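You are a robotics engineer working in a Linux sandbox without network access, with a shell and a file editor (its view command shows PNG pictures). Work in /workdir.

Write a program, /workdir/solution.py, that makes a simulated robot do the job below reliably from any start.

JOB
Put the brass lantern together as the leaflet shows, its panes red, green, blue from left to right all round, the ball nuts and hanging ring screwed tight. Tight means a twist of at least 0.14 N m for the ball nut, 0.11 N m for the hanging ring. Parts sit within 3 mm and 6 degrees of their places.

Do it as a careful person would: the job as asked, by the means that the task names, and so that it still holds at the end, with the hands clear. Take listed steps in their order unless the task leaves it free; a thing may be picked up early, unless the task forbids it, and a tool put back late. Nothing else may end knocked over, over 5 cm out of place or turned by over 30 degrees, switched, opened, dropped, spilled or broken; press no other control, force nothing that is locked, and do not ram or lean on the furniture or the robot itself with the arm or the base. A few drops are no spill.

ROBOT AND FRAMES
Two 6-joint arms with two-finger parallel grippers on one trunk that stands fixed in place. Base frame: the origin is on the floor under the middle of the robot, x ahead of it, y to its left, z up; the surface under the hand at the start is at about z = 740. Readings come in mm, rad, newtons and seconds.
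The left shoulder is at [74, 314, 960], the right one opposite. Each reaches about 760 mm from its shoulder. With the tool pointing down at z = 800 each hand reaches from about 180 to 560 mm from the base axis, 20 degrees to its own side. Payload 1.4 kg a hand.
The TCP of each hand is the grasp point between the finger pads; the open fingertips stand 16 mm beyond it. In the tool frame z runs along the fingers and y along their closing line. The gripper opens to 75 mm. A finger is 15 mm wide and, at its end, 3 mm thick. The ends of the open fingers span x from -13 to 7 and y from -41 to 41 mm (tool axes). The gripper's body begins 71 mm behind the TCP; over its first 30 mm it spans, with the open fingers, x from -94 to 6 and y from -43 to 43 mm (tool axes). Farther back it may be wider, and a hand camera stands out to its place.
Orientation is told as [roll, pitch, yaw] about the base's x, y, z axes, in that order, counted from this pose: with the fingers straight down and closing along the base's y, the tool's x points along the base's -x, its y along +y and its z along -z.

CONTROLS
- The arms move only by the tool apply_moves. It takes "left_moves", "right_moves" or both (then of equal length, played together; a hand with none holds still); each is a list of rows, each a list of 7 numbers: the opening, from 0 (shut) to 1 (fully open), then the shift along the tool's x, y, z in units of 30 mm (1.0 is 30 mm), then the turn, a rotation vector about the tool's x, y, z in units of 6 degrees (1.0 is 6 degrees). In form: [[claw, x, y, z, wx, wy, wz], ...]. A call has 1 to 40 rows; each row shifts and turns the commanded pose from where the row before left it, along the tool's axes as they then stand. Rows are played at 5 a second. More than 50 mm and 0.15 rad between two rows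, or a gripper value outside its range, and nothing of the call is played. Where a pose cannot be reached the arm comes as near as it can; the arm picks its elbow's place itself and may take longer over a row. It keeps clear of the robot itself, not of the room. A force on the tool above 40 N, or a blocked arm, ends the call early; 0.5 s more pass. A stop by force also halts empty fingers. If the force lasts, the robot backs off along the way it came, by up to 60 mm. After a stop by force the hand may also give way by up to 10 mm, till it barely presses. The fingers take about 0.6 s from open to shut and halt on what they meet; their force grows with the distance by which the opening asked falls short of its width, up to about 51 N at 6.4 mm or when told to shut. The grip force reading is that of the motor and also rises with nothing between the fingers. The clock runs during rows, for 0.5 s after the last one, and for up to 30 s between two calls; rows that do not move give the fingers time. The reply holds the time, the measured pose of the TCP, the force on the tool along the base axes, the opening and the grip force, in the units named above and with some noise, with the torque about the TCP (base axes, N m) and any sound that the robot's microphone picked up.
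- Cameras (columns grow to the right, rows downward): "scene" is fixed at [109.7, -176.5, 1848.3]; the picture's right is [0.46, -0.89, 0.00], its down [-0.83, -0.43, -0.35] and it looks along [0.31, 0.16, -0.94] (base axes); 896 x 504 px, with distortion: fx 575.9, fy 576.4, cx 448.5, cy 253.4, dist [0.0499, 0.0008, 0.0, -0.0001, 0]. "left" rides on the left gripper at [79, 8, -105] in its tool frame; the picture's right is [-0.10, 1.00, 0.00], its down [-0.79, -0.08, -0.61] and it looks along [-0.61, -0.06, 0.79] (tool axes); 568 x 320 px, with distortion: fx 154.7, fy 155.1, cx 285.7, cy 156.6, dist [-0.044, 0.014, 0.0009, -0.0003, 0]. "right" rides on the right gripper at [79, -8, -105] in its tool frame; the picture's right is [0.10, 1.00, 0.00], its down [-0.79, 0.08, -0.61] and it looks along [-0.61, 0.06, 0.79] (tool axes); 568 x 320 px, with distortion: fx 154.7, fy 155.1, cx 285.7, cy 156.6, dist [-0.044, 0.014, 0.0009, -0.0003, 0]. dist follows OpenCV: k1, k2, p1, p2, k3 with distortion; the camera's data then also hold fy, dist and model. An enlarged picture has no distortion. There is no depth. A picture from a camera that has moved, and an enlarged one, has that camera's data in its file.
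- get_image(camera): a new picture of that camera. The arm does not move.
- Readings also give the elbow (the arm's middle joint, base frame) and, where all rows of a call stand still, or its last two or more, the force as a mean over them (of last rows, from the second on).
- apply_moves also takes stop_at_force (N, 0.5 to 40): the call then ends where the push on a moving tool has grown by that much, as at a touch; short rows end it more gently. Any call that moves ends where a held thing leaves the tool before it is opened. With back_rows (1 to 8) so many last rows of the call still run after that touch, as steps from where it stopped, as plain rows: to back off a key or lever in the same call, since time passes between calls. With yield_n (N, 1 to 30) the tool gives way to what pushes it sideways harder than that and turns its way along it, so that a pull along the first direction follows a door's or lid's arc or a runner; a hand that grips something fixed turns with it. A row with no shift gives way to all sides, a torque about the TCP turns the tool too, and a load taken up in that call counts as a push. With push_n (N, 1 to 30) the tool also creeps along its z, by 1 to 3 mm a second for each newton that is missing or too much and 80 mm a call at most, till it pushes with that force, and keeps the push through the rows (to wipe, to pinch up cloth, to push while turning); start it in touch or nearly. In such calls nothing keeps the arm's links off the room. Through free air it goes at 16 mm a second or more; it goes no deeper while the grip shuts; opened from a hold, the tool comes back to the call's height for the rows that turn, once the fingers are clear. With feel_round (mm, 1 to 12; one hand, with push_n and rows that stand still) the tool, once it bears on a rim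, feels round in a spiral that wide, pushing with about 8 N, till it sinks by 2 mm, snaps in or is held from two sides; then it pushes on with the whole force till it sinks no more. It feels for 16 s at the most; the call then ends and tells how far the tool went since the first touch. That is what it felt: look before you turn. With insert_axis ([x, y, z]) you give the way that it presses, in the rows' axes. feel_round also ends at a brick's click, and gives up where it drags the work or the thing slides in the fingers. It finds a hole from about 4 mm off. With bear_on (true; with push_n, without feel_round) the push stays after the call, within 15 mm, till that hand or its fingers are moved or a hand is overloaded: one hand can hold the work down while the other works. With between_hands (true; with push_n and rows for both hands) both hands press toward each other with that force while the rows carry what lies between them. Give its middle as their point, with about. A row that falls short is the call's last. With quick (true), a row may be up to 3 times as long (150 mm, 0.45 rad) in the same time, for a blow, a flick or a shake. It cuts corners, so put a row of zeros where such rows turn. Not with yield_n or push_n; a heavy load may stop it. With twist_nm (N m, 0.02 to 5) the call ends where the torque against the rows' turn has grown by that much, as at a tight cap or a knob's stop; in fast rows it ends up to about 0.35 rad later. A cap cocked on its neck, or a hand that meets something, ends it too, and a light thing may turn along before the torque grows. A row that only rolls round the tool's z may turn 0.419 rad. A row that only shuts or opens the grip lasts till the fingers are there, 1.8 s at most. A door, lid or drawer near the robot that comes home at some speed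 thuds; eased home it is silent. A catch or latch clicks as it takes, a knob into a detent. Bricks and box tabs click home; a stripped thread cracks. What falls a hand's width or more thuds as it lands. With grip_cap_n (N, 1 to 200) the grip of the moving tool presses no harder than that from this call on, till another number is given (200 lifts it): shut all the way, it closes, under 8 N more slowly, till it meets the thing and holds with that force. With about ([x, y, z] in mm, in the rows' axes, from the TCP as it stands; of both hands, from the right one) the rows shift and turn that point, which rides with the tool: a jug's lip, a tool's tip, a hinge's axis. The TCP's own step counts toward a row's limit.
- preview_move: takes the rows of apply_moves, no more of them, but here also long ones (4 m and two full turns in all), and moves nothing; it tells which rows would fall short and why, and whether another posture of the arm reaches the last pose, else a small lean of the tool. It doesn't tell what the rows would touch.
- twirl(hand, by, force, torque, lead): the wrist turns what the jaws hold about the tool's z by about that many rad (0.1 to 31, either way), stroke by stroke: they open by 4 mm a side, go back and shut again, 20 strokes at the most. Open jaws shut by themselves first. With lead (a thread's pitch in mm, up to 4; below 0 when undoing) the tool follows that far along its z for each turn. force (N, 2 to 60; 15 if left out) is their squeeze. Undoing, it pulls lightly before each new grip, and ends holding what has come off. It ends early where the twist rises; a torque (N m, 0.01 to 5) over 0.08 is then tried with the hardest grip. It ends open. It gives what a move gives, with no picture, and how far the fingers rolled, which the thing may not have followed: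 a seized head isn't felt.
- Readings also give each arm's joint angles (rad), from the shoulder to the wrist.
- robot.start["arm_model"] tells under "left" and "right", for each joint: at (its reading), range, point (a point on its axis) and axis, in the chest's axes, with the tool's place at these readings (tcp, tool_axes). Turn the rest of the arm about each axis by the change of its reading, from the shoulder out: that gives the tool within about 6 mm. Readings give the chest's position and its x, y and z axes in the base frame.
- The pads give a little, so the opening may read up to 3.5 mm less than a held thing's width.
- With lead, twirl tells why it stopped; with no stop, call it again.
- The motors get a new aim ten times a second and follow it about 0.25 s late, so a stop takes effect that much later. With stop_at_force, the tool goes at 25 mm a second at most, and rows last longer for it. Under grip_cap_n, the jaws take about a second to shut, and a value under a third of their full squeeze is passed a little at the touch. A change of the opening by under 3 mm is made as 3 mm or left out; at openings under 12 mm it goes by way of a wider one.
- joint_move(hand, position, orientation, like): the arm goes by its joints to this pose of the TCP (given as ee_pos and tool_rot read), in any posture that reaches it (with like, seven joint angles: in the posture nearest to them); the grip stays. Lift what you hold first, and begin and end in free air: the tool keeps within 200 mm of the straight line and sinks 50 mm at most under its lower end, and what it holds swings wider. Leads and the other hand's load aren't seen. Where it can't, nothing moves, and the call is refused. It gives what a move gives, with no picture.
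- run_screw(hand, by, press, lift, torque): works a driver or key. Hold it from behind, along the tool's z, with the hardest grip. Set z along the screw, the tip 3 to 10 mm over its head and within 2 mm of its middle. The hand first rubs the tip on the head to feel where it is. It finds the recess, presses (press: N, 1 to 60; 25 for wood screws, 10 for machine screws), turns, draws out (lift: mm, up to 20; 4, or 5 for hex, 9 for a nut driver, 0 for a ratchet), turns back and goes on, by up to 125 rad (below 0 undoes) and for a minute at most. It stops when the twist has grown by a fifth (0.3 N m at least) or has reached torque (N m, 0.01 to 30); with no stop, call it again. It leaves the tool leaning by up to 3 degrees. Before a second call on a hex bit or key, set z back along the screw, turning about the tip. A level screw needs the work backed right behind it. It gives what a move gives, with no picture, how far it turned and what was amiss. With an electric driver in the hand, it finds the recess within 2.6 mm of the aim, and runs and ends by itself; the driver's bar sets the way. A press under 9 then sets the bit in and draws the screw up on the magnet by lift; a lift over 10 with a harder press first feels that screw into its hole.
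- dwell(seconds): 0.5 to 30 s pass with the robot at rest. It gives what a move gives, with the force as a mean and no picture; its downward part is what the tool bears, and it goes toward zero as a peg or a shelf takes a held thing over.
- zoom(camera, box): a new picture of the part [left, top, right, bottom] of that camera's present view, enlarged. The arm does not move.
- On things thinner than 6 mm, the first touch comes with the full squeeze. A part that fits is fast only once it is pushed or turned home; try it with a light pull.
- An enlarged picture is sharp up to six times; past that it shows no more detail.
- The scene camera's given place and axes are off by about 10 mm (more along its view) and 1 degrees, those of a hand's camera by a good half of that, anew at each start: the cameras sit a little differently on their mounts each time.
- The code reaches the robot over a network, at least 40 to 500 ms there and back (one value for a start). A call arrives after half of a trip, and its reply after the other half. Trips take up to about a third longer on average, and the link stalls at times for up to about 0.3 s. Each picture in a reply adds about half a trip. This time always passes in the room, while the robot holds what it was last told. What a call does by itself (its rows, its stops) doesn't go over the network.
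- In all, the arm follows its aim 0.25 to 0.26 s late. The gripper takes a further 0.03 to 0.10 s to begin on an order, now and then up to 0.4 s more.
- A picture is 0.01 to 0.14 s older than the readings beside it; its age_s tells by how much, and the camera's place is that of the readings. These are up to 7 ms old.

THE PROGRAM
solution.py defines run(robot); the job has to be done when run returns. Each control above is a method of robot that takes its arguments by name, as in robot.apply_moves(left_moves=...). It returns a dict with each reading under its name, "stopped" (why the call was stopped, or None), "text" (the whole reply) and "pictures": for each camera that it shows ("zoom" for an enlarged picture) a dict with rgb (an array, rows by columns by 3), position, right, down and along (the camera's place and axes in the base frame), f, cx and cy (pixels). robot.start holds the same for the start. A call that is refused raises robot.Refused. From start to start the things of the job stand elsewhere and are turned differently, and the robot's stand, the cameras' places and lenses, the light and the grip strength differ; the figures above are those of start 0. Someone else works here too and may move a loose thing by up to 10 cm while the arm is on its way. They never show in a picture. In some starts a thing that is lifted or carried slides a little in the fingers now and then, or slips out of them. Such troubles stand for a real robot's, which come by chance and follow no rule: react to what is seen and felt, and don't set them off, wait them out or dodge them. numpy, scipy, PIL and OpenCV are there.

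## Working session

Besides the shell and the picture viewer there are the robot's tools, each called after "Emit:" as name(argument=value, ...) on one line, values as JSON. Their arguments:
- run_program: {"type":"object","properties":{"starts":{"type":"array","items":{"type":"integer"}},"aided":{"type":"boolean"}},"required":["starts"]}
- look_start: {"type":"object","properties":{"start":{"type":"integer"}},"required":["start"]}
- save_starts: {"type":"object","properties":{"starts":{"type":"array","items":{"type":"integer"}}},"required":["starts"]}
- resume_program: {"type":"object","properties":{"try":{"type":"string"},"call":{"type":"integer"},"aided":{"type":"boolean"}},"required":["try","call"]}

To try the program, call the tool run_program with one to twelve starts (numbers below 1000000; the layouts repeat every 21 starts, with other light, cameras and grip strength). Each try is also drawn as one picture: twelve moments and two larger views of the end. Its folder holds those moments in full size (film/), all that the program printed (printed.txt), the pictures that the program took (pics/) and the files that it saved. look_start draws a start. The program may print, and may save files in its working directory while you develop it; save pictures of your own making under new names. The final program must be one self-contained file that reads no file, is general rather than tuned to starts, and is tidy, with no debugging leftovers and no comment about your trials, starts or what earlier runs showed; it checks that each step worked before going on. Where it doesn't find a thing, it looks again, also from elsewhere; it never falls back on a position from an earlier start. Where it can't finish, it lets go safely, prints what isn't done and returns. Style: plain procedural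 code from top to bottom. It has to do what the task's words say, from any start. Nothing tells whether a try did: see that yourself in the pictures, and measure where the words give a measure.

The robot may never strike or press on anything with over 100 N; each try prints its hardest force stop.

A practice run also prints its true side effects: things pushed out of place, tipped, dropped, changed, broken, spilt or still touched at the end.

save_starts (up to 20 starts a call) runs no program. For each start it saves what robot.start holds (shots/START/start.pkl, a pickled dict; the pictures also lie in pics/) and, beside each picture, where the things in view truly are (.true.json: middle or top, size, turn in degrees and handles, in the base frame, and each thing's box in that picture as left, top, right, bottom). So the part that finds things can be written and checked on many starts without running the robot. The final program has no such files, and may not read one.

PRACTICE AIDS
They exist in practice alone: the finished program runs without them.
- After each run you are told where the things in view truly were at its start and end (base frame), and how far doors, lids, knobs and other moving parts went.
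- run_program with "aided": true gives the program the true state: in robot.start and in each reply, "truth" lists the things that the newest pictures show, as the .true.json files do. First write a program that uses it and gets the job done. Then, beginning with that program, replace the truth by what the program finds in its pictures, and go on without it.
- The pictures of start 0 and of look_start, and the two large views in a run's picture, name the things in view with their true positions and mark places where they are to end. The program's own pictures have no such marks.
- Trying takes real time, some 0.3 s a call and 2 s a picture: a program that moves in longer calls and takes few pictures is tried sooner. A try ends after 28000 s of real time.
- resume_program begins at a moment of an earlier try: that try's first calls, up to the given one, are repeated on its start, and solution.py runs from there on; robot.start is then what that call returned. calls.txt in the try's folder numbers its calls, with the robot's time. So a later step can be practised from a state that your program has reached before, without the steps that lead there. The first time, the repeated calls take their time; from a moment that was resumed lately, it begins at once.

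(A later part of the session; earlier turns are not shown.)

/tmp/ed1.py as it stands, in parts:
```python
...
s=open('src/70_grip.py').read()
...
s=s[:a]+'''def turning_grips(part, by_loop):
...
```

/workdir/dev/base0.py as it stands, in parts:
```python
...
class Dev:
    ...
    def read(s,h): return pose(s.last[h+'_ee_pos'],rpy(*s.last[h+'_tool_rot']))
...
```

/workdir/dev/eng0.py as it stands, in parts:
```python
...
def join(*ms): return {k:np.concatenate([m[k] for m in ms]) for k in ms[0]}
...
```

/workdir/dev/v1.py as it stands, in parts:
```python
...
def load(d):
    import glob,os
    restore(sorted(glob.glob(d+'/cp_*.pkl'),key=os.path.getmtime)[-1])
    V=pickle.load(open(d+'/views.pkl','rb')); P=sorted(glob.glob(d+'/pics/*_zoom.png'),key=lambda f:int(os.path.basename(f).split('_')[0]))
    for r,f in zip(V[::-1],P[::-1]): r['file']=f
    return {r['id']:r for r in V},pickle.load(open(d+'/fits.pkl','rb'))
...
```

View /workdir/runs/027_start123/film.png

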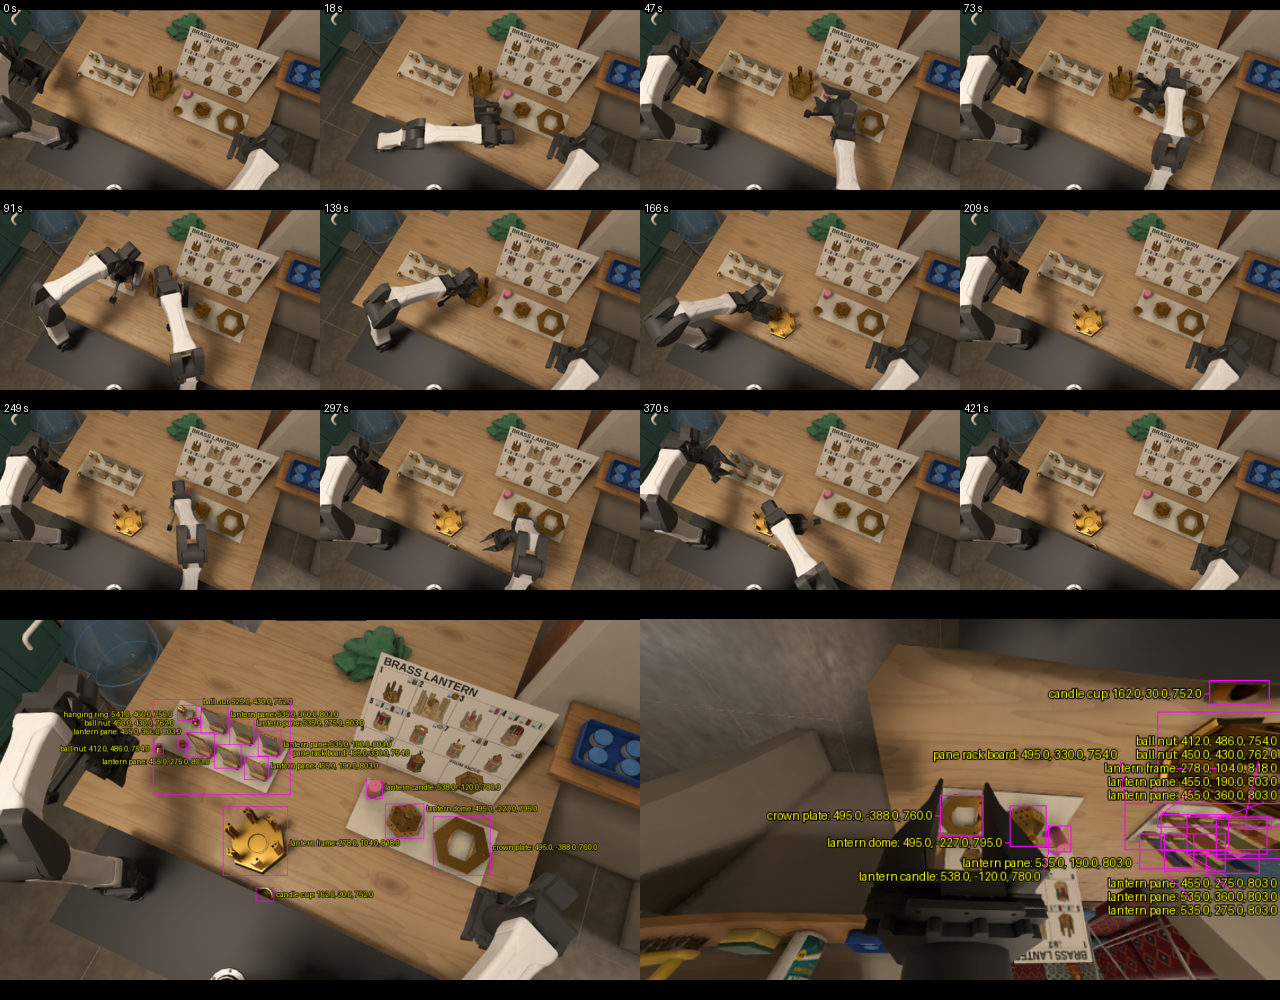

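```bash
cd /workdir/runs; for d in 019* 021* 027*; do echo -n "$d: "; grep -A2 -E "(grasp|FAILED) r cup" $d/printed.txt | cut -c1-130 | sed -E 's/^\[[^]]*\] //' | tr '\n' '|' | cut -c1-230; echo; done; sed -n 118,130p 027_start123/calls.txt
```

```text
019_start20: grasp r cup gap 27.6 60 nudge -0.3 1.5 -0.4 fit -0.6 -0.1 0.7 -0.2 -0.1 -0.0 p15|steer grip change 1.2 0.0 -1.2 0.0 0.0 -0.0 |     127 1.8 -0.1 130.9 -1.7 -1.4 0.3 | 65/68/56/67 |

019_start46: grasp r cup gap 29.6 60 nudge -0.4 2.0 -0.5 fit 0.2 0.1 0.2 -0.1 -0.4 -0.0 p15|steer grip change 1.0 -0.5 -1.8 0.0 0.0 0.0 |     124 0.1 2.1 132.7 0.3 0.2 -0.1 | 66/65/53/68 |

019_start48: grasp r cup gap 28.0 56 nudge -0.4 1.5 -0.4 fit 0.8 -0.5 -0.2 -1.1 -0.8 0.0 p16|steer grip change 1.1 0.5 -0.8 0.0 0.0 0.0 |     123 1.3 1.9 134.2 -0.7 -0.1 0.2 | 66/71/54/64 |

019_start50: grasp r cup gap 28.4 61 nudge 0.1 2.0 -0.1 fit -0.4 0.1 0.2 -0.0 -0.2 0.0 p15|steer grip change 1.6 0.3 -2.8 0.0 0.0 -0.0 |     119 -0.9 2.0 132.1 0.1 0.0 -0.2 | 68/68/54/54 |

019_start51: grasp r cup gap 28.2 57 nudge -0.2 2.5 -0.1 fit -2.0 -0.1 1.8 -0.3 0.6 -0.0 p14|steer grip change 1.9 0.9 -3.8 -0.0 0.0 0.0 |     141 0.4 2.8 129.1 0.8 -2.6 -0.3 | 65/70/55/63 |

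019_start53: grasp r cup gap 30.0 56 nudge -0.3 0.5 -0.4 fit 0.7 0.1 -0.3 -0.3 -0.3 0.0 p15|steer grip change 2.6 1.2 -1.8 0.0 0.0 -0.0 |     164 1.4 0.7 131.9 -0.3 -3.3 0.0 | 70/68/53/61 |

019_start55: grasp r cup gap 28.1 59 nudge -0.9 2.0 -1.2 fit -0.2 -0.1 0.6 -0.5 -0.3 -0.0 p15|steer grip change -0.3 0.5 -0.7 0.0 0.0 -0.0 |     126 3.0 1.6 131.8 0.5 -0.6 -0.1 | 67/69/57/55 |

019_start57: grasp r cup gap 29.9 55 nudge 0.2 2.0 -0.0 fit -0.4 -0.3 0.2 -0.4 -0.1 -0.0 p14|steer grip change 2.0 0.4 -4.0 0.0 0.0 0.0 |     127 2.0 2.7 130.9 0.6 -2.2 -0.1 | 68/66/57/60 |

019_start58: grasp r cup gap 29.1 59 nudge -0.0 1.0 -0.0 fit -0.4 -0.2 0.8 -0.1 -0.4 -0.0 p16|steer grip change 1.9 -0.4 -3.3 0.0 0.0 -0.0 |     124 0.9 2.1 130.6 -0.4 -2.5 -0.0 | 65/69/55/53 |

019_start59: grasp r cup gap 29.6 54 nudge 0.0 2.5 0.3 fit -0.9 -0.5 0.8 -0.5 -0.1 0.0 p14|steer grip change 2.3 -0.2 -2.4 0.0 0.0 -0.0 |     125 1.8 3.3 130.3 0.7 -4.1 0.4 | 67/71/55/65 |

019_start60: grasp r cup gap 27.7 59 nudge -0.6 2.5 -0.9 fit -1.2 0.1 1.2 -0.3 -0.2 -0.0 p15|steer grip change 0.9 -0.6 -1.6 0.0 0.0 0.0 |     125 1.4 1.3 130.9 -2.9 -0.7 0.1 | 65/68/54/63 |

019_start73: grasp r cup gap 27.4 58 nudge 0.7 0.9 0.8 fit -0.2 -0.1 0.4 -0.7 -0.0 -0.0 p16|steer grip change 5.3 -0.3 -3.5 0.0 0.0 -0.0 |     126 1.4 0.5 129.5 -3.6 -6.7 -0.2 | 63/70/54/58 |

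021_start100: grasp r cup gap 26.8 59 nudge -0.3 2.0 -0.4 fit -0.6 -0.3 1.2 -0.5 -0.3 -0.0 p16|steer grip change 1.4 -0.4 1.0 -0.0 0.0 0.0 |     124 1.1 2.4 133.9 -1.1 -0.9 0.4 | 66/68/53/56 |

021_start101: grasp r cup gap 30.1 57 nudge -0.1 2.0 -0.0 fit -0.9 -0.1 0.9 -0.4 -0.1 0.0 p15|steer grip change 2.2 0.4 -1.4 -0.0 0.0 -0.0 |     122 2.3 2.0 132.4 -0.1 -3.4 -0.0 | 68/67/55/56 |

021_start102: grasp r cup gap 29.4 56 nudge -0.2 2.0 -0.5 fit -0.7 -0.2 0.7 -0.3 -0.4 -0.0 p16|steer grip change 0.7 -0.1 -2.2 0.0 0.0 -0.0 |     124 -0.4 2.0 130.8 -2.0 -2.1 0.1 | 63/70/53/53 |

021_start103: grasp r cup gap 27.7 58 nudge -0.3 1.5 -0.1 fit -0.2 0.0 0.6 -0.0 0.2 0.0 p16|steer grip change -0.5 0.4 -1.0 -0.0 0.0 0.0 |     128 -0.7 2.3 133.8 -1.3 1.9 -0.3 | 63/70/52/62 |

021_start104: grasp r cup gap 28.4 56 nudge -0.4 2.0 -0.4 fit -0.9 -0.3 1.4 -0.2 0.0 -0.0 p15|steer grip change 1.9 -0.4 -2.9 0.0 0.0 -0.0 |     137 0.9 2.0 130.3 -0.4 -1.1 0.4 | 63/67/53/55 |

021_start105: grasp r cup gap 27.4 58 nudge -0.4 3.0 -0.0 fit -0.8 -0.3 1.2 -0.2 0.1 -0.0 p15|steer grip change 1.4 -0.2 -2.2 -0.0 0.0 0.0 |     119 0.8 0.1 133.5 -2.0 -0.9 -0.2 | 64/67/56/56 |

021_start106: grasp r cup gap 28.7 60 nudge -0.2 1.5 -0.4 fit -0.7 -0.3 0.9 -0.5 -0.2 -0.0 p16|steer grip change -3.5 -0.6 -5.7 0.0 0.0 -0.0 |     124 -0.2 0.2 133.7 0.7 -0.0 -0.1 | 68/69/53/58 |

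021_start107: grasp r cup gap 28.8 59 nudge 0.1 1.5 -0.1 fit -0.8 0.2 0.9 -0.0 -0.2 -0.0 p15|steer grip change 0.7 0.2 -1.6 0.0 0.0 0.0 |     141 -1.3 -0.4 133.0 -1.0 -0.0 -0.1 | 66/67/55/54 |

021_start108: grasp r cup gap 30.2 57 nudge -0.4 1.0 -1.0 fit -0.9 -0.6 1.3 -0.8 -0.2 -0.0 p31|steer grip change 1.3 -0.4 -1.7 -0.0 0.0 0.0 |     141 2.2 1.1 131.8 0.4 -2.3 0.1 | 65/66/52/57 |

021_start109: grasp r cup gap 30.4 59 nudge 0.1 2.5 -0.1 fit -0.7 -0.3 0.6 -0.1 -0.1 0.0 p16|steer grip change 1.3 -0.1 -2.8 -0.0 -0.0 -0.0 |     122 0.9 2.1 132.3 0.5 -0.8 0.0 | 68/69/54/63 |

021_start110: grasp r cup gap 29.0 61 nudge -0.4 3.0 -0.5 fit -0.9 -0.3 1.0 -0.2 -0.0 -0.0 p16|steer grip change 0.6 0.2 -3.6 0.0 0.0 -0.0 |     126 1.4 1.1 132.9 -1.3 -2.3 0.0 | 70/64/55/58 |

021_start111: grasp r cup gap 27.6 58 nudge -0.4 1.0 -0.4 fit 0.6 -0.0 -0.3 0.1 -0.4 -0.0 p16|steer grip change 0.8 0.7 -0.5 0.0 0.0 0.0 |     148 -3.1 -0.0 133.2 -1.5 1.0 -0.1 | 68/68/55/66 |

027_start112: grasp r cup gap 28.2 57 nudge -0.5 2.5 -0.9 fit -0.8 -0.4 1.2 -0.4 -0.3 0.0 p16|steer grip change -1.5 -0.4 -1.8 -0.0 0.0 -0.0 |     119 -2.5 2.0 132.8 0.7 0.8 -0.0 | 65/69/52/55 |

027_start113: grasp r cup gap 27.9 61 nudge -0.6 1.5 -0.8 fit -0.3 0.2 0.9 -0.1 -0.5 -0.0 p16|steer grip change -0.9 -0.5 -2.8 -0.0 0.0 -0.0 |     122 -1.5 -0.1 132.2 0.4 0.5 0.4 | 67/69/55/63 |

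027_start114: grasp r cup gap 29.1 61 nudge -0.3 2.5 -0.5 fit -1.9 -0.3 1.8 -0.2 0.9 -0.0 p14|steer grip change -2.0 -0.0 -2.6 -0.0 0.0 0.0 |     124 0.4 2.1 132.1 -0.7 -3.5 0.2 | 69/67/57/62 |

027_start115: grasp r cup gap 27.9 58 nudge 0.3 2.1 0.7 fit -0.0 0.1 0.3 -0.3 -0.4 0.0 p15|steer grip change -0.0 -1.1 -0.2 0.0 0.0 -0.0 |     125 -1.6 -2.7 131.6 -1.2 0.7 0.1 | 64/68/53/49 |

027_start116: grasp r cup gap 30.8 57 nudge -0.0 1.5 -0.0 fit -0.4 -0.0 0.4 -0.3 -0.0 0.0 p15|steer grip change 1.9 0.2 -4.5 -0.0 0.0 0.0 |     165 0.9 2.7 127.5 -0.4 -1.0 -0.0 | 70/69/55/66 |

027_start117: grasp r cup gap 28.8 58 nudge -0.3 1.0 -0.4 fit -0.4 -0.4 0.3 -0.8 -0.3 -0.0 p15|steer grip change 1.2 1.5 -2.7 -0.0 0.0 -0.0 |     126 0.1 4.1 129.8 0.7 -1.5 0.2 | 68/66/55/55 |

027_start118: grasp r cup gap 28.2 57 nudge -0.6 2.5 -0.9 fit -0.9 0.1 1.3 -0.1 0.0 0.0 p15|steer grip change 2.1 0.8 -2.3 0.0 0.0 -0.0 |     122 2.0 1.9 131.7 -0.2 -1.8 -0.1 | 66/68/55/46 |

027_start119: grasp r cup gap 29.5 60 nudge 0.1 -1.0 0.0 fit -0.2 -0.2 0.8 -0.5 -0.4 -0.0 p16|steer grip change 1.5 0.8 -1.8 0.0 0.0 -0.0 FAILED|     125 -0.2 2.4 132.6 -0.0 -0.4 0.3 | 66/63/55/55 |

027_start120: grasp r cup gap 30.0 56 nudge -0.2 1.5 -0.4 fit 0.8 0.2 -0.7 0.4 -0.3 -0.0 p16|steer grip change 1.6 0.1 -1.8 -0.0 0.0 0.0 |     129 2.0 1.3 131.6 1.2 -1.7 0.1 | 66/68/52/61 |

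027_start121: grasp r cup gap 28.5 59 nudge 0.0 0.0 0.0 fit -0.1 -0.1 0.6 -0.2 -0.2 -0.0 p15|steer grip change 1.2 0.4 -0.9 -0.0 0.0 -0.0 |     122 1.5 0.7 130.8 0.3 -1.0 0.2 | 64/68/53/57 |

027_start122: grasp r cup gap 27.7 61 nudge -0.2 1.0 -0.0 fit -1.1 -0.5 0.9 -1.1 0.4 0.0 p15|steer grip change 2.3 0.0 -2.0 0.0 0.0 -0.0 |     142 -0.3 -0.1 131.0 -1.7 -0.2 -0.2 | 69/64/55/53 |

027_start123: grasp r cup gap 29.0 60 nudge -0.1 1.5 -0.0 fit -1.0 -0.0 0.9 -0.4 -0.4 -0.0 p16|steer grip change -0.0 0.0 0.0 0.0 0.0 0.0 FAILED|     126 -1.3 13.5 123.2 0.8 -0.1 -0.1 | 69/65/28/24 WIDE|

118 242.3 s apply_moves
119 243.8 s apply_moves
120 249.4 s apply_moves
121 251.2 s apply_moves
122 251.9 s apply_moves
123 258.0 s apply_moves
124 259.1 s apply_moves
125 261.6 s apply_moves
126 261.7 s zoom
127 261.8 s zoom
128 264.2 s dwell
129 266.6 s apply_moves
130 272.4 s apply_moves
```

```bash
cd /workdir/dev; python3 - <<'E'
import pickle,glob,re
for d in sorted(glob.glob('../runs/027_start*')+glob.glob('../runs/021_start10[0-6]')):
    V=pickle.load(open(d+'/views.pkl','rb')); T=open(d+'/printed.txt').read()
    m=re.search(r'\[(\d+) (\d+)s.*grasp r cup gap (\S+)',T); c=int(m[1]); t=int(m[2])
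    print(d[-12:], m[3], ' '.join('%ds:%.1f/%.0fN'%(v['readings']['t']-t,v['readings']['right_grip_width'],v['readings']['right_finger_force']) for v in V if c<v['id']<c+28 and v['hand']=='right'))
E
grep -A26 "grasp r cup" ../runs/027_start119/printed.txt | cut -c1-200; sed -n 118,150p ../runs/027_start119/calls.txt | tr '\n' ';'
```

```text
021_start100 26.8 15s:27.2/0N 19s:27.2/0N 23s:27.4/0N 25s:27.4/0N 33s:17.5/0N 45s:17.5/0N 48s:17.5/0N
021_start101 30.1 14s:30.1/0N 16s:30.1/0N 21s:30.1/0N 24s:30.1/0N 27s:30.1/0N 34s:17.3/0N 43s:17.3/0N
021_start102 29.4 15s:29.7/0N 20s:29.7/0N 24s:29.7/0N 27s:29.7/0N 36s:17.0/0N 46s:17.0/0N 50s:17.0/0N
021_start103 27.7 15s:28.1/0N 19s:28.1/0N 23s:28.1/0N 31s:16.6/0N 41s:16.6/0N 45s:16.6/0N 50s:53.5/0N
021_start104 28.4 12s:28.4/0N 16s:28.4/0N 18s:28.8/0N 20s:28.8/0N 22s:28.8/0N 23s:28.8/0N 29s:16.9/0N
021_start105 27.4 12s:27.7/0N 16s:28.1/0N 19s:28.1/0N 26s:18.2/0N 33s:18.2/0N 36s:18.2/0N 40s:54.3/0N
021_start106 28.7 16s:28.7/0N 21s:29.0/0N 25s:29.0/0N 28s:29.0/0N 32s:29.0/0N 34s:29.0/0N 37s:29.0/0N
027_start112 28.2 11s:28.5/0N 12s:28.5/0N 16s:28.6/0N 18s:28.6/0N 19s:28.6/0N 20s:28.6/0N 21s:28.6/0N
027_start113 27.9 14s:28.5/0N 18s:28.7/0N 22s:28.7/0N 24s:28.7/0N 26s:28.7/0N 34s:23.6/0N 42s:23.6/0N
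027_start114 29.1 12s:29.2/0N 16s:29.2/0N 18s:29.2/0N 20s:29.2/0N 21s:29.2/0N 27s:21.2/0N 35s:21.2/0N
027_start115 27.9 16s:28.2/0N 19s:28.2/0N 23s:28.5/0N 27s:28.5/0N 30s:28.5/0N 32s:28.5/0N 39s:22.8/0N
027_start116 30.8 12s:30.9/0N 16s:30.9/0N 18s:30.9/0N 20s:30.9/0N 26s:23.9/0N 34s:23.9/0N 37s:23.9/0N
027_start117 28.8 13s:29.0/0N 15s:29.0/0N 18s:29.0/0N 21s:29.0/0N 26s:23.2/0N 34s:23.2/0N 38s:23.2/0N
027_start118 28.2 16s:28.8/0N 20s:28.8/0N 23s:29.0/0N 30s:23.4/0N 37s:23.4/0N 41s:23.4/0N 46s:54.4/0N
027_start119 29.5 15s:29.9/0N 19s:29.9/0N 23s:29.9/0N 49s:30.2/0N 54s:30.2/0N
027_start120 30.0 14s:30.0/0N 19s:30.0/0N 23s:30.0/0N 25s:30.0/0N 28s:30.0/0N 35s:22.9/0N 45s:22.9/0N
027_start121 28.5 13s:28.5/0N 18s:28.5/0N 21s:28.5/0N 29s:22.8/0N 37s:22.8/0N 41s:22.8/0N 47s:53.7/0N
027_start122 27.7 12s:28.3/0N 16s:28.3/0N 19s:30.2/0N 20s:30.2/0N 26s:23.2/0N 33s:23.2/0N 35s:23.2/0N
027_start123 29.0 12s:35.0/0N 23s:35.0/0N 26s:35.0/0N 30s:35.0/0N 35s:35.0/0N 39s:35.0/0N 42s:35.0/0N 45s:35.0/0N 48s:35.0/0N 50s:35.0/0N
[119 301s r414 c50] grasp r cup gap 29.5 60 nudge 0.1 -1.0 0.0 fit -0.2 -0.2 0.8 -0.5 -0.4 -0.0 p16
[132 324s r458 c52] steer grip change 1.5 0.8 -1.8 0.0 0.0 -0.0 FAILED
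     125 -0.2 2.4 132.6 -0.0 -0.4 0.3 | 66/63/55/55 
     128 1.3 0.6 49.8 -0.7 -1.0 0.4 | 65/61/53/48 
     131 2.0 -0.9 14.0 3.4 1.4 -0.2 | 63/59/37/37 WIDE
[133 330s r466 c52] failed: set_in right from install
[152 361s r529 c55] steer grip change 0.9 0.1 -0.1 0.0 -0.0 0.0 
     142 2.3 -0.2 134.3 -0.6 -3.1 0.2 | 66/61/54/53 
     145 1.9 0.9 51.1 -0.9 -2.1 0.2 | 66/62/45/50 
     148 -3.4 -0.1 8.4 -1.1 0.3 0.1 | 62/61/32/54 
     151 -1.4 -0.7 10.9 -0.9 0.3 0.1 | 63/61/37/53 
[153 365s r533 c55] lower True 15.2(0.9 -0.5 F1) 10.2(-0.4 -0.2 F-1) 1.0(1.3 -0.4 F3)
[157 370s r540 c55] SEATED cup
     156 -0.9 -0.5 -0.8 0.3 0.9 -0.2 | 61/62/36/49 
[157 370s r540 c55] checkpoint 2candle
[162 384s r558 c56] located candle 519.2 -219.7 781.7 t1 off 3 59/62 
[170 398s r574 c56] grasp r candle gap 34.9 59 nudge -0.3 0.7 -0.8 fit -0.2 -0.1 0.3 -0.5 -0.3 -0.0 p19
[180 419s r610 c57] steer grip change 0.9 0.1 -0.7 0.1 0.9 0.0 
     176 1.3 0.9 129.9 0.8 0.6 0.2 | 65/60/53/53 
     179 0.3 -0.4 28.2 -0.7 0.6 0.1 | 61/64/57/55 
[182 424s r616 c57] lower True 28.2(0.3 -0.4 F1) 13.6(0.4 -0.6 F1) 1.2(0.8 -0.4 F4)
[186 428s r623 c57] SEATED candle
     185 0.1 -0.7 1.6 -0.3 0.4 0.1 | 63/65/52/54 
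[186 428s r623 c57] checkpoint 3pane
[191 442s r637 c58] located pane 524.7 258.3 801.2 t1 off 2 54/47 
[198 458s r654 c58] grasp l pane gap 4.0 58 nudge -0.8 1.3 -2.2 fit -1.1 0.0 0.7 -0.1 -0.0 -0.0 p22
[208 478s r688 c59] steer grip change -2.3 0.8 4.4 0.4 0.3 0.6 
118 295.4 s apply_moves;119 301.2 s apply_moves;120 303.3 s apply_moves;121 304.4 s apply_moves;122 311.3 s apply_moves;123 312.9 s apply_moves;124 316.2 s apply_moves;125 316.6 s zoom;126 317.2 s zoom;127 320.9 s apply_moves;128 321.3 s zoom;129 321.8 s zoom;130 324.5 s apply_moves;131 324.8 s zoom;132 325.4 s zoom;133 330.5 s apply_moves;134 333.4 s apply_moves;135 333.8 s zoom;136 337.4 s apply_moves;137 337.8 s zoom;138 343.3 s apply_moves;139 344.4 s apply_moves;140 345.9 s apply_moves;141 350.7 s apply_moves;142 351.1 s zoom;143 351.6 s zoom;144 355.2 s apply_moves;145 355.6 s zoom;146 356.2 s zoom;147 358.9 s apply_moves;148 359.3 s zoom;149 359.9 s zoom;150 361.4 s apply_moves;
```

```bash
cd /workdir/runs; for d in 016* 017* 019* 021* 027*; do grep -H -B1 -A3 -E "^ +! .*(leav|left|slip)" $d/printed.txt | cut -c1-210 | sed -E 's/printed.txt//' ; done | head -90
```

```text
016_start2/-[805 1382s r1434 c113] grasp r cup gap 30.5 61 nudge 0.3 -0.5 0.4 fit 0.3 -0.1 -0.6 -0.7 -0.1 0.0 p15
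016_start2/:   ! apply_moves None ["left hand out of reach, approached as far as the arm can: row 14 (row 14: the arm would meet the robot's body; short by 4.0 mm and 0.07 rad)"]
016_start2/-[810 1396s r1448 c114] failed: travel left from take_viewpoint
016_start2/-[829 1416s r1474 c115] steer grip change 1.8 -0.1 -1.6 -0.0 0.0 0.0 FAILED
016_start2/-     812 -12.9 1.4 116.4 -0.4 1.5 0.5 | 69/69/53/46 
--
016_start2/-[1151 1958s r1987 c149] lower True 13.2(0.1 -0.8 F-2) 3.8(0.1 -0.4 F8)
016_start2/:   ! apply_moves stopped in row 6 (left hand): the torque grew by the amount asked; the commanded pose is now the measured one []
016_start2/-[1199 2059s r2137 c149] tighten 0.29 4.5/-6 3.0/0 2.5/0 2.0/1 1.5/0 0.6/0 0.1/0 -0.4/1 -1.0/-18! 4 3 28
016_start2/-[1199 2059s r2137 c149] screw True 
016_start2/-     1156 -0.6 -0.7 4.5 -0.6 1.1 56.0 | 57/55/60/56 
016_start24/-[57 142s r190 c35] grasp r frame gap 24.1 64 nudge 1.1 -0.5 -1.3 fit -0.3 0.0 -0.0 0.1 0.2 -0.1 p29
016_start24/:   ! apply_moves stopped in row 27 (right hand): the held thing left the tool; the commanded pose is now the measured one []
016_start24/-[58 149s r196 c35] failed: glide right from pull_frame
016_start24/-[63 157s r206 c36] pulled [-234.    0.    0.] [414.8 -71.3 740. ] tilt 0.0 yaw -4.2
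016_start24/-[71 173s r221 c37] grasp l frame gap 24.1 58 nudge -0.9 -1.2 3.8 fit 0.2 -4.5 -0.3 -3.2 -0.1 -0.4 p43
--
016_start24/-[97 218s r268 c42] pulled [-68.   0.   0.] [301.6 -33.5 740. ] tilt 0.0 yaw -49.5
016_start24/:   ! apply_moves stopped in row 4 (left hand): the arm was blocked (forearm on something outside); the commanded pose is now the measured one []
016_start24/-[106 237s r288 c43] failed: glide left from grasp
016_start24/-[107 238s r289 c43] grasp l frame gap 24.6 60 nudge -3.9 1.1 -0.3 fit -1.3 -0.9 1.1 -0.8 0.6 -0.5 p58
016_start24/:   ! apply_moves stopped in row 5 (left hand): the held thing left the tool; the commanded pose is now the measured one []
016_start24/-[108 240s r292 c43] failed: glide left from pull_frame
016_start24/-[113 248s r303 c44] pulled [-17. 144.   0.] [302.9 -30.3 740. ] tilt 0.0 yaw -49.8
016_start24/-[123 264s r326 c45] grasp l frame gap 24.4 60 nudge 2.4 -2.0 0.5 fit -0.5 0.2 2.8 -0.6 0.1 -0.6 p58
016_start24/:   ! apply_moves stopped in row 7 (left hand): the arm was blocked (hand on something outside); the commanded pose is now the measured one []
016_start24/-[124 266s r329 c45] failed: glide left from pull_frame
016_start24/:   ! apply_moves stopped in row 1 (left hand): the arm was blocked (hand on something outside); the commanded pose is now the measured one []
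016_start24/:   ! apply_moves stopped in row 7 (left hand): the arm was blocked (hand on something outside); the commanded pose is now the measured one []
016_start24/-[127 272s r337 c45] failed: glide left from let_go
016_start24/:   ! apply_moves stopped in row 3 (left hand): the arm was blocked (hand on something outside); the commanded pose is now the measured one []
016_start24/-[128 274s r340 c46] failed: travel left from take_viewpoint
016_start24/:   ! apply_moves stopped in row 3 (left hand): the arm was blocked (hand on something outside); the commanded pose is now the measured one []
016_start24/-[129 275s r342 c46] failed: travel left from take_viewpoint
016_start24/:   ! apply_moves stopped in row 4 (left hand): the arm was blocked (hand on something outside); the commanded pose is now the measured one []
016_start24/-[130 278s r345 c46] failed: travel left from take_viewpoint
016_start24/:   ! apply_moves stopped in row 4 (left hand): the arm was blocked (hand on something outside); the commanded pose is now the measured one []
016_start24/-[131 279s r347 c46] failed: travel left from take_viewpoint
016_start24/-[131 279s r347 c46] failed: take_viewpoint left from sight_frame
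016_start24/-   ~ heard: thud
016_start24/-[133 281s r352 c47] pulled [-18. 140.   0.] [314.4  -3.3 740. ] tilt 0.0 yaw -40.6
016_start24/:   ! apply_moves stopped in row 11 (left hand): the force on the tool passed its limit at 49 N (the readings are from after the stop); the commanded pose is now the measured one []
016_start24/-[136 289s r358 c48] failed: travel left from grasp
016_start24/-[136 289s r358 c48] GRASP FAILED l frame gap 42.8 59 nudge 2.4 -2.0 0.5 fit -0.2 -0.3 -0.4 -0.2 0.1 -0.0 p70
016_start24/-[138 291s r364 c49] pulled [-29. 113.   0.] [314.5  -2.2 740. ] tilt 0.0 yaw -39.9
--
016_start24/-[390 722s r765 c75] located ring 289.7 482.9 743.9 t103 off 9 55/53 
016_start24/:   ! apply_moves stopped in row 5 (left hand): the force on the tool passed its limit at 40 N (the readings are from after the stop); the commanded pose is now the measured one []
016_start24/-[397 736s r777 c75] failed: glide left from grasp
016_start24/-[398 738s r779 c75] grasp l ring gap 34.9 56 nudge -3.0 -0.6 0.7 fit -0.6 -0.7 -0.0 0.0 1.3 0.2 p36
016_start24/-[407 760s r800 c76] put down True [287.4 475.9 742.7] tilt 9.0 yaw 180.0
--
016_start24/-[438 802s r850 c77] lower True 12.4(0.1 -1.1 F1) 4.3(-0.5 -0.6 F8)
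016_start24/:   ! apply_moves stopped in row 9 (left hand): the torque grew by the amount asked; the commanded pose is now the measured one []
016_start24/-[497 911s r1018 c79] tighten 0.38 4.5/2 2.4/1 1.9/0 1.4/1 0.9/2 0.3/0 -0.2/2 -0.8/1 -1.2/-27! 1 9 7 13 12 14 15 13 38
016_start24/-[497 911s r1018 c79] screw True 
016_start24/-     443 -0.5 0.4 3.9 6.4 0.9 34.0 | 42/52/57/52 
--
016_start24/-     482 0.6 1.1 0.3 4.6 -1.3 31.7 | 42/52/44/45 
016_start24/:   ! apply_moves None ["left hand out of reach, approached as far as the arm can: row 1 (row 1: the arm can't take that pose from this posture; short by 0.0 mm and 0.052 rad)"]
016_start24/-[501 914s r1023 c79] SEATED ring
016_start24/-     500 -1.2 -0.0 -2.8 -0.6 6.3 -144.2 | 52/49/55/53 WIDE
016_start24/-The lantern is put together.
016_start28/-[57 131s r178 c32] grasp r frame gap 24.1 56 nudge 0.6 -0.2 -0.9 fit -0.6 -1.4 0.8 -0.2 0.1 -0.1 p40
016_start28/:   ! apply_moves stopped in row 4 (right hand): the held thing left the tool; the commanded pose is now the measured one []
016_start28/-[59 139s r188 c32] failed: glide right from pull_frame
016_start28/-[64 146s r196 c34] pulled [-249.    0.    0.] [343.6  31.9 740. ] tilt 0.0 yaw 5.6
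016_start28/-[72 160s r209 c34] grasp l frame gap 24.1 67 nudge 1.1 -0.1 0.2 fit -0.6 -0.5 0.4 -0.4 0.4 0.3 p24
--
016_start28/-[325 556s r604 c59] lower True 12.5(-0.4 0.2 F-2) 3.4(0.4 -0.1 F6)
016_start28/:   ! apply_moves stopped in row 4 (left hand): the torque grew by the amount asked; the commanded pose is now the measured one []
016_start28/-[377 647s r740 c61] tighten 0.24 4.5/0 2.4/0 1.9/-3 1.4/5 0.9/-3 -0.4/2 -1.4/1 -1.5/0 -1.5/-18! -3 10 24
016_start28/-[377 647s r740 c61] screw True 
016_start28/-     330 0.3 -0.1 3.9 0.8 -1.3 -136.6 | 60/54/60/52 
016_start29/-[107 223s r269 c43] grasp l frame gap 24.1 66 nudge -1.7 2.3 -1.3 fit -0.5 0.2 2.0 0.2 0.5 -0.0 p12
016_start29/:   ! apply_moves stopped in row 4 (left hand): the force on the tool passed its limit at 41 N (the readings are from after the stop); the commanded pose is now the measured one []
016_start29/-[110 228s r275 c43] failed: glide left from pull_frame
016_start29/-[115 236s r284 c45] pulled [-36.   1.   0.] [308.1  93.9 740. ] tilt 0.0 yaw -26.5
016_start29/-[125 254s r296 c46] grasp l frame gap 24.1 66 nudge -1.0 1.4 -0.5 fit -0.8 0.1 1.2 -0.2 0.3 0.3 p57
--
016_start29/-[352 594s r620 c67] located ring 520.8 516.4 753.1 t116 off 5 62/60 
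016_start29/:   ! apply_moves stopped in row 1 (left hand): the held thing left the tool; the commanded pose is now the measured one []
016_start29/-[361 610s r636 c68] grasp l ring gap 17.4 59 nudge -1.3 -0.8 0.4 fit -0.5 -2.6 -1.9 0.2 0.9 0.5 p30
016_start29/-[368 626s r651 c68] put down True [310.1 425.5 753.9] tilt 100.0 yaw -2.1
016_start29/-[373 632s r657 c69] located ring 324.4 414.6 744.5 t103 off 21 65/63 
--
016_start29/-[416 694s r716 c72] lower True 11.8(0.8 -0.3 F1) 3.5(0.7 0.1 F6)
016_start29/:   ! apply_moves stopped in row 6 (left hand): the torque grew by the amount asked; the commanded pose is now the measured one []
016_start29/-[463 782s r853 c73] tighten 0.25 4.5/4 2.3/0 1.8/-1 1.3/2 0.8/-1 0.5/0 -0.0/3 -0.9/3 -0.9/-22! 7 13 25
016_start29/-[463 782s r853 c73] screw True 
```

```bash
cd /workdir/runs; for d in 019* 021* 027*; do n=$(grep -c "held thing left" $d/printed.txt); s=$(grep -c "put together" $d/printed.txt); echo "$d slips=$n ok=$s fails: $(grep -cE 'FAILED|failed|NOT SEATED' $d/printed.txt) t=$(tail -2 $d/printed.txt | grep -oE '^\[[0-9]+ [0-9]+s')"; grep -B1 -A3 "held thing left" $d/printed.txt | cut -c1-120 | grep -vE "^ +[0-9]+ "; done
```

```text
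019_start20 slips=0 ok=1 fails: 0 t=[850 1593s
019_start46 slips=1 ok=1 fails: 6 t=[1163 1861s
[984 1577s r2098 c116] grasp l ring gap 33.4 58 nudge -2.2 -0.5 -0.1 fit -0.0 -7.9 0.3 -0.5 1.3 0.2 p35
   ! apply_moves stopped in row 7 (left hand): the held thing left the tool; the commanded pose is now the measured one 
[988 1588s r2114 c116] failed: glide left from put_down
[990 1592s r2119 c116] put down True [315.8 455.9 742.7] tilt 9.0 yaw 180.0
[1003 1618s r2148 c119] located ring 302.8 501.8 747.7 t103 off 48 59/58 SEARCHED
019_start48 slips=0 ok=1 fails: 1 t=[974 1787s
019_start50 slips=1 ok=1 fails: 5 t=[1071 1737s
[925 1493s r2038 c104] grasp l ring gap 34.5 48 nudge -2.2 -1.5 0.9 fit 0.3 -1.6 0.3 -1.1 -0.7 -0.3 p18
   ! apply_moves stopped in row 38 (left hand): the held thing left the tool; the commanded pose is now the measured one
[927 1503s r2053 c104] failed: travel left from put_down
[931 1512s r2064 c104] put down True [309.4 485.5 754. ] tilt 100.0 yaw 0.0
[944 1530s r2087 c107] located ring 369.2 475.5 746.6 t104 off 62 59/62 SEARCHED
019_start51 slips=1 ok=1 fails: 0 t=[1086 1910s
[60 150s r222 c32] grasp l frame gap 24.2 70 nudge 0.0 0.0 0.0 fit 0.2 -0.6 -0.1 -0.1 -0.1 0.0 p12
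   ! apply_moves stopped in row 5 (left hand): the held thing left the tool; the commanded pose is now the measured one 
[68 165s r241 c32] drag [-232.    0.    0.] went [-216.   -0.   10.] turn [-0.  1.  0.]  F[-4,0,6]W[-3,2,0] F[-3,0,6]W[1
[72 176s r252 c33] pulled [-232.    0.    0.] [348.7  17.8 740. ] tilt 0.0 yaw 3.6
[82 192s r267 c36] grasp l frame gap 24.2 68 nudge 0.0 1.0 0.0 fit 0.1 -0.1 0.0 -0.2 0.1 -0.2 p11
019_start53 slips=0 ok=1 fails: 0 t=[962 1870s
019_start55 slips=0 ok=1 fails: 1 t=[919 1740s
019_start57 slips=0 ok=1 fails: 0 t=[936 1512s
019_start58 slips=1 ok=1 fails: 2 t=[916 1678s
[634 1153s r1556 c82] grasp l nut gap 21.0 61 nudge -1.0 1.1 -0.0 fit -0.3 -0.3 0.9 0.2 0.1 -0.0 p2
   ! apply_moves stopped in row 5 (left hand): the held thing left the tool; the commanded pose is now the measured one 
[637 1158s r1562 c83] failed: travel left from bring_over
[637 1158s r1562 c83] failed: set_in left from install
[638 1161s r1564 c83] put down False [315.1 460.  741. ] tilt 0.0 yaw 0.0
019_start59 slips=3 ok=1 fails: 4 t=[989 1628s
[808 1312s r1719 c97] grasp l ring gap 33.6 50 nudge 0.1 -0.2 1.5 fit 0.3 0.4 -0.0 0.9 -0.6 -0.1 p48
   ! apply_moves stopped in row 4 (left hand): the held thing left the tool; the commanded pose is now the measured one 
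[809 1313s r1721 c97] failed: glide left from lift
[814 1323s r1732 c97] failed: lift left from stand_up
[835 1357s r1779 c102] located ring 267.6 456.8 747.5 t104 off 43 54/61 SEARCHED
--
[862 1402s r1825 c104] grasp l ring gap 34.8 49 nudge -0.8 -1.4 1.9 fit 0.1 -0.3 -0.4 0.3 0.1 0.5 p47
   ! apply_moves stopped in row 8 (left hand): the held thing left the tool; the commanded pose is now the measured one 
[866 1414s r1839 c104] failed: glide left from put_down
[868 1418s r1842 c104] put down True [297.9 475.9 742.7] tilt 9.0 yaw 180.0
[881 1438s r1866 c107] located ring 318.9 536.5 746.6 t104 off 64 65/58 SEARCHED
   ! apply_moves stopped in row 1 (left hand): the held thing left the tool; the commanded pose is now the measured one 
[892 1455s r1882 c107] GRASP FAILED l ring gap 54.5 57 nudge -1.9 -3.3 -0.1 fit 0.7 1.5 -0.3 0.2 -0.6 -0.0 p37
[897 1460s r1889 c108] located ring 342.5 545.1 749.0 t103 off 28 63/57 
[904 1474s r1904 c109] grasp l ring gap 21.2 50 nudge -1.6 -1.5 1.8 fit 0.3 -0.3 -1.1 0.6 -0.9 -0.4 p46
019_start60 slips=0 ok=1 fails: 2 t=[929 1582s
019_start73 slips=0 ok=1 fails: 1 t=[920 1753s
021_start100 slips=0 ok=1 fails: 0 t=[864 1658s
021_start101 slips=0 ok=0 fails: 2 t=[459 872s
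021_start102 slips=0 ok=1 fails: 0 t=[907 1970s
021_start103 slips=1 ok=1 fails: 2 t=[917 1840s
[152 362s r444 c51] grasp r candle gap 34.9 57 nudge 0.2 -2.0 0.9 fit 0.1 -0.1 0.2 -0.4 -0.4 -0.0 p19
   ! apply_moves stopped in row 7 (right hand): the held thing left the tool; the commanded pose is now the measured one
[155 368s r452 c52] failed: travel right from bring_over
[155 368s r452 c52] failed: set_in right from install
[161 377s r461 c52] located candle 527.4 -151.4 759.7 t89 off 27 62/57 
021_start104 slips=0 ok=1 fails: 0 t=[852 1476s
021_start105 slips=0 ok=1 fails: 0 t=[858 1516s
021_start106 slips=1 ok=1 fails: 2 t=[927 1983s
[817 1756s r2034 c104] grasp l ring gap 19.6 59 nudge -1.8 1.5 0.8 fit 0.9 -0.5 -1.9 0.4 -0.6 -0.6 p21
   ! apply_moves stopped in row 5 (left hand): the held thing left the tool; the commanded pose is now the measured one 
[818 1758s r2036 c104] failed: glide left from lift
[820 1762s r2038 c104] failed: lift left from stand_up
[825 1769s r2045 c105] located ring 589.9 463.2 748.8 t91 off 4 63/58 
021_start107 slips=0 ok=0 fails: 2 t=[269 496s
021_start108 slips=1 ok=1 fails: 3 t=[924 1573s
[842 1425s r1862 c109] grasp l ring gap 21.1 56 nudge 0.6 -0.2 0.3 fit -0.4 0.0 0.8 0.1 0.1 -1.0 p1
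   ! apply_moves stopped in row 6 (left hand): the held thing left the tool; the commanded pose is now the measured one 
[843 1427s r1864 c109] failed: glide left from lift
   ! apply_moves stopped in row 7 (left hand): the force on the tool passed its limit at 40 N (the readings are from aft
[844 1430s r1867 c109] failed: glide left from lift
021_start109 slips=1 ok=1 fails: 1 t=[866 1621s
[508 953s r1154 c78] grasp l nut gap 20.7 65 nudge -2.4 -0.2 0.7 fit -0.5 -0.2 2.1 -0.1 -1.3 -0.0 p47
   ! apply_moves stopped in row 14 (left hand): the held thing left the tool; the commanded pose is now the measured one
[510 958s r1160 c78] failed: travel left from put_down
[511 960s r1161 c78] put down False [315.6 460.  741. ] tilt 0.0 yaw 90.0
[524 979s r1181 c80] located nut 355.9 395.9 750.2 t89 off 47 65/61 SEARCHED
021_start110 slips=1 ok=0 fails: 2 t=[824 1737s
[707 1514s r1898 c88] grasp r dome gap 20.8 63 nudge 0.5 -0.2 0.0 fit 0.3 0.5 -0.2 0.2 -0.3 0.2 p29
   ! apply_moves stopped in row 8 (right hand): the held thing left the tool; the commanded pose is now the measured one
   ~ heard: thud
[710 1521s r1907 c89] failed: travel right from bring_over
[710 1521s r1907 c89] failed: set_in right from install
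021_start111 slips=0 ok=1 fails: 0 t=[944 1718s
027_start112 slips=1 ok=0 fails: 2 t=[509 831s
[392 650s r1026 c70] grasp r crown gap 27.8 65 nudge 0.9 0.5 -0.3 fit -0.2 0.5 0.4 0.2 0.1 0.4 p0
   ! apply_moves stopped in row 28 (right hand): the held thing left the tool; the commanded pose is now the measured on
[395 660s r1042 c70] failed: travel right from bring_over
[395 660s r1042 c70] failed: set_in right from install
Stopped: not found: crown. Not built in: crown, dome, ring, nut, nut, nut.
027_start113 slips=0 ok=1 fails: 0 t=[872 1758s
027_start114 slips=0 ok=1 fails: 0 t=[933 1589s
027_start115 slips=0 ok=0 fails: 0 t=[468 925s
027_start116 slips=0 ok=1 fails: 0 t=[994 1677s
027_start117 slips=0 ok=1 fails: 0 t=[831 1390s
027_start118 slips=1 ok=1 fails: 2 t=[882 1532s
[147 301s r463 c51] grasp r candle gap 34.9 56 nudge 0.1 -0.6 -0.8 fit -0.2 1.2 -1.0 0.4 0.5 -0.0 p18
   ! apply_moves stopped in row 6 (right hand): the held thing left the tool; the commanded pose is now the measured one
[148 304s r467 c51] failed: glide right from lift
[150 306s r470 c51] failed: lift right from pick_for
[155 315s r480 c51] located candle 511.8 -125.7 781.4 t1 off 7 59/56 
027_start119 slips=1 ok=1 fails: 4 t=[947 1923s
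[551 1124s r1618 c86] grasp l nut gap 20.9 58 nudge -1.4 1.0 -0.6 fit -1.1 -0.7 2.0 0.0 0.1 -0.0 p2
   ! apply_moves stopped in row 7 (left hand): the held thing left the tool; the commanded pose is now the measured one 
   ~ heard: thud
[554 1130s r1626 c87] failed: travel left from bring_over
[554 1130s r1626 c87] failed: set_in left from install
027_start120 slips=0 ok=1 fails: 0 t=[900 1802s
027_start121 slips=0 ok=1 fails: 0 t=[892 1703s
027_start122 slips=0 ok=1 fails: 0 t=[898 1558s
027_start123 slips=0 ok=0 fails: 2 t=[231 421s
```

```bash
cd /workdir/dev; cat v1.py; python3 - <<'E'
import pickle
V=pickle.load(open('../runs/027_start112/views.pkl','rb'))
print([(v['id'],v['hand'][0]) for v in V if v['id']>390][:20])
E
```

```text
"""v1.py RUNDIR scale cols ids... : overlays of the fits that used these views"""
from lib import *
import pickle,sys
def load(d):
    import glob,os
    restore(sorted(glob.glob(d+'/cp_*.pkl'),key=os.path.getmtime)[-1])
    V=pickle.load(open(d+'/views.pkl','rb')); P=sorted(glob.glob(d+'/pics/*_zoom.png'),key=lambda f:int(os.path.basename(f).split('_')[0]))
    for r,f in zip(V[::-1],P[::-1]): r['file']=f
    return {r['id']:r for r in V},pickle.load(open(d+'/fits.pkl','rb'))
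def models(f): return [joined(MODELS['frame'],*[moved(MODELS[k],s) for k,s in f['seats']]) if k=='lantern' else MODELS[k] for k in f['kinds']]
if __name__=='__main__':
    R,F=load('../runs/'+sys.argv[1]); ims=[]
    for i in sys.argv[4:]:
        raw=i.endswith('r'); i=int(i.rstrip('r')); v=replay(R[i]); f=[f for f in F if i in f['ids']]
        im=overlay(v,[] if raw or not f else list(zip(models(f[-1]),f[-1]['after'])),float(sys.argv[2])); cv2.putText(im,str(i),(5,20),0,.6,(0,255,255),2); ims.append(im)
    sheet(ims,int(sys.argv[3]))
[(399, 'r'), (401, 'r'), (403, 'r'), (405, 'r'), (407, 'r'), (409, 'r'), (411, 'r'), (413, 'r'), (415, 'r'), (417, 'r'), (419, 'r'), (421, 'r'), (423, 'r'), (425, 'r'), (427, 'l'), (429, 'l'), (431, 'l'), (433, 'l'), (435, 'l'), (437, 'r')]
```

```bash
cd /workdir/dev; rm -f /tmp/a.png; python3 v1.py 027_start112 1 3 399r 401r 403r 405r 407r 409r
```

```text
(no output)
```

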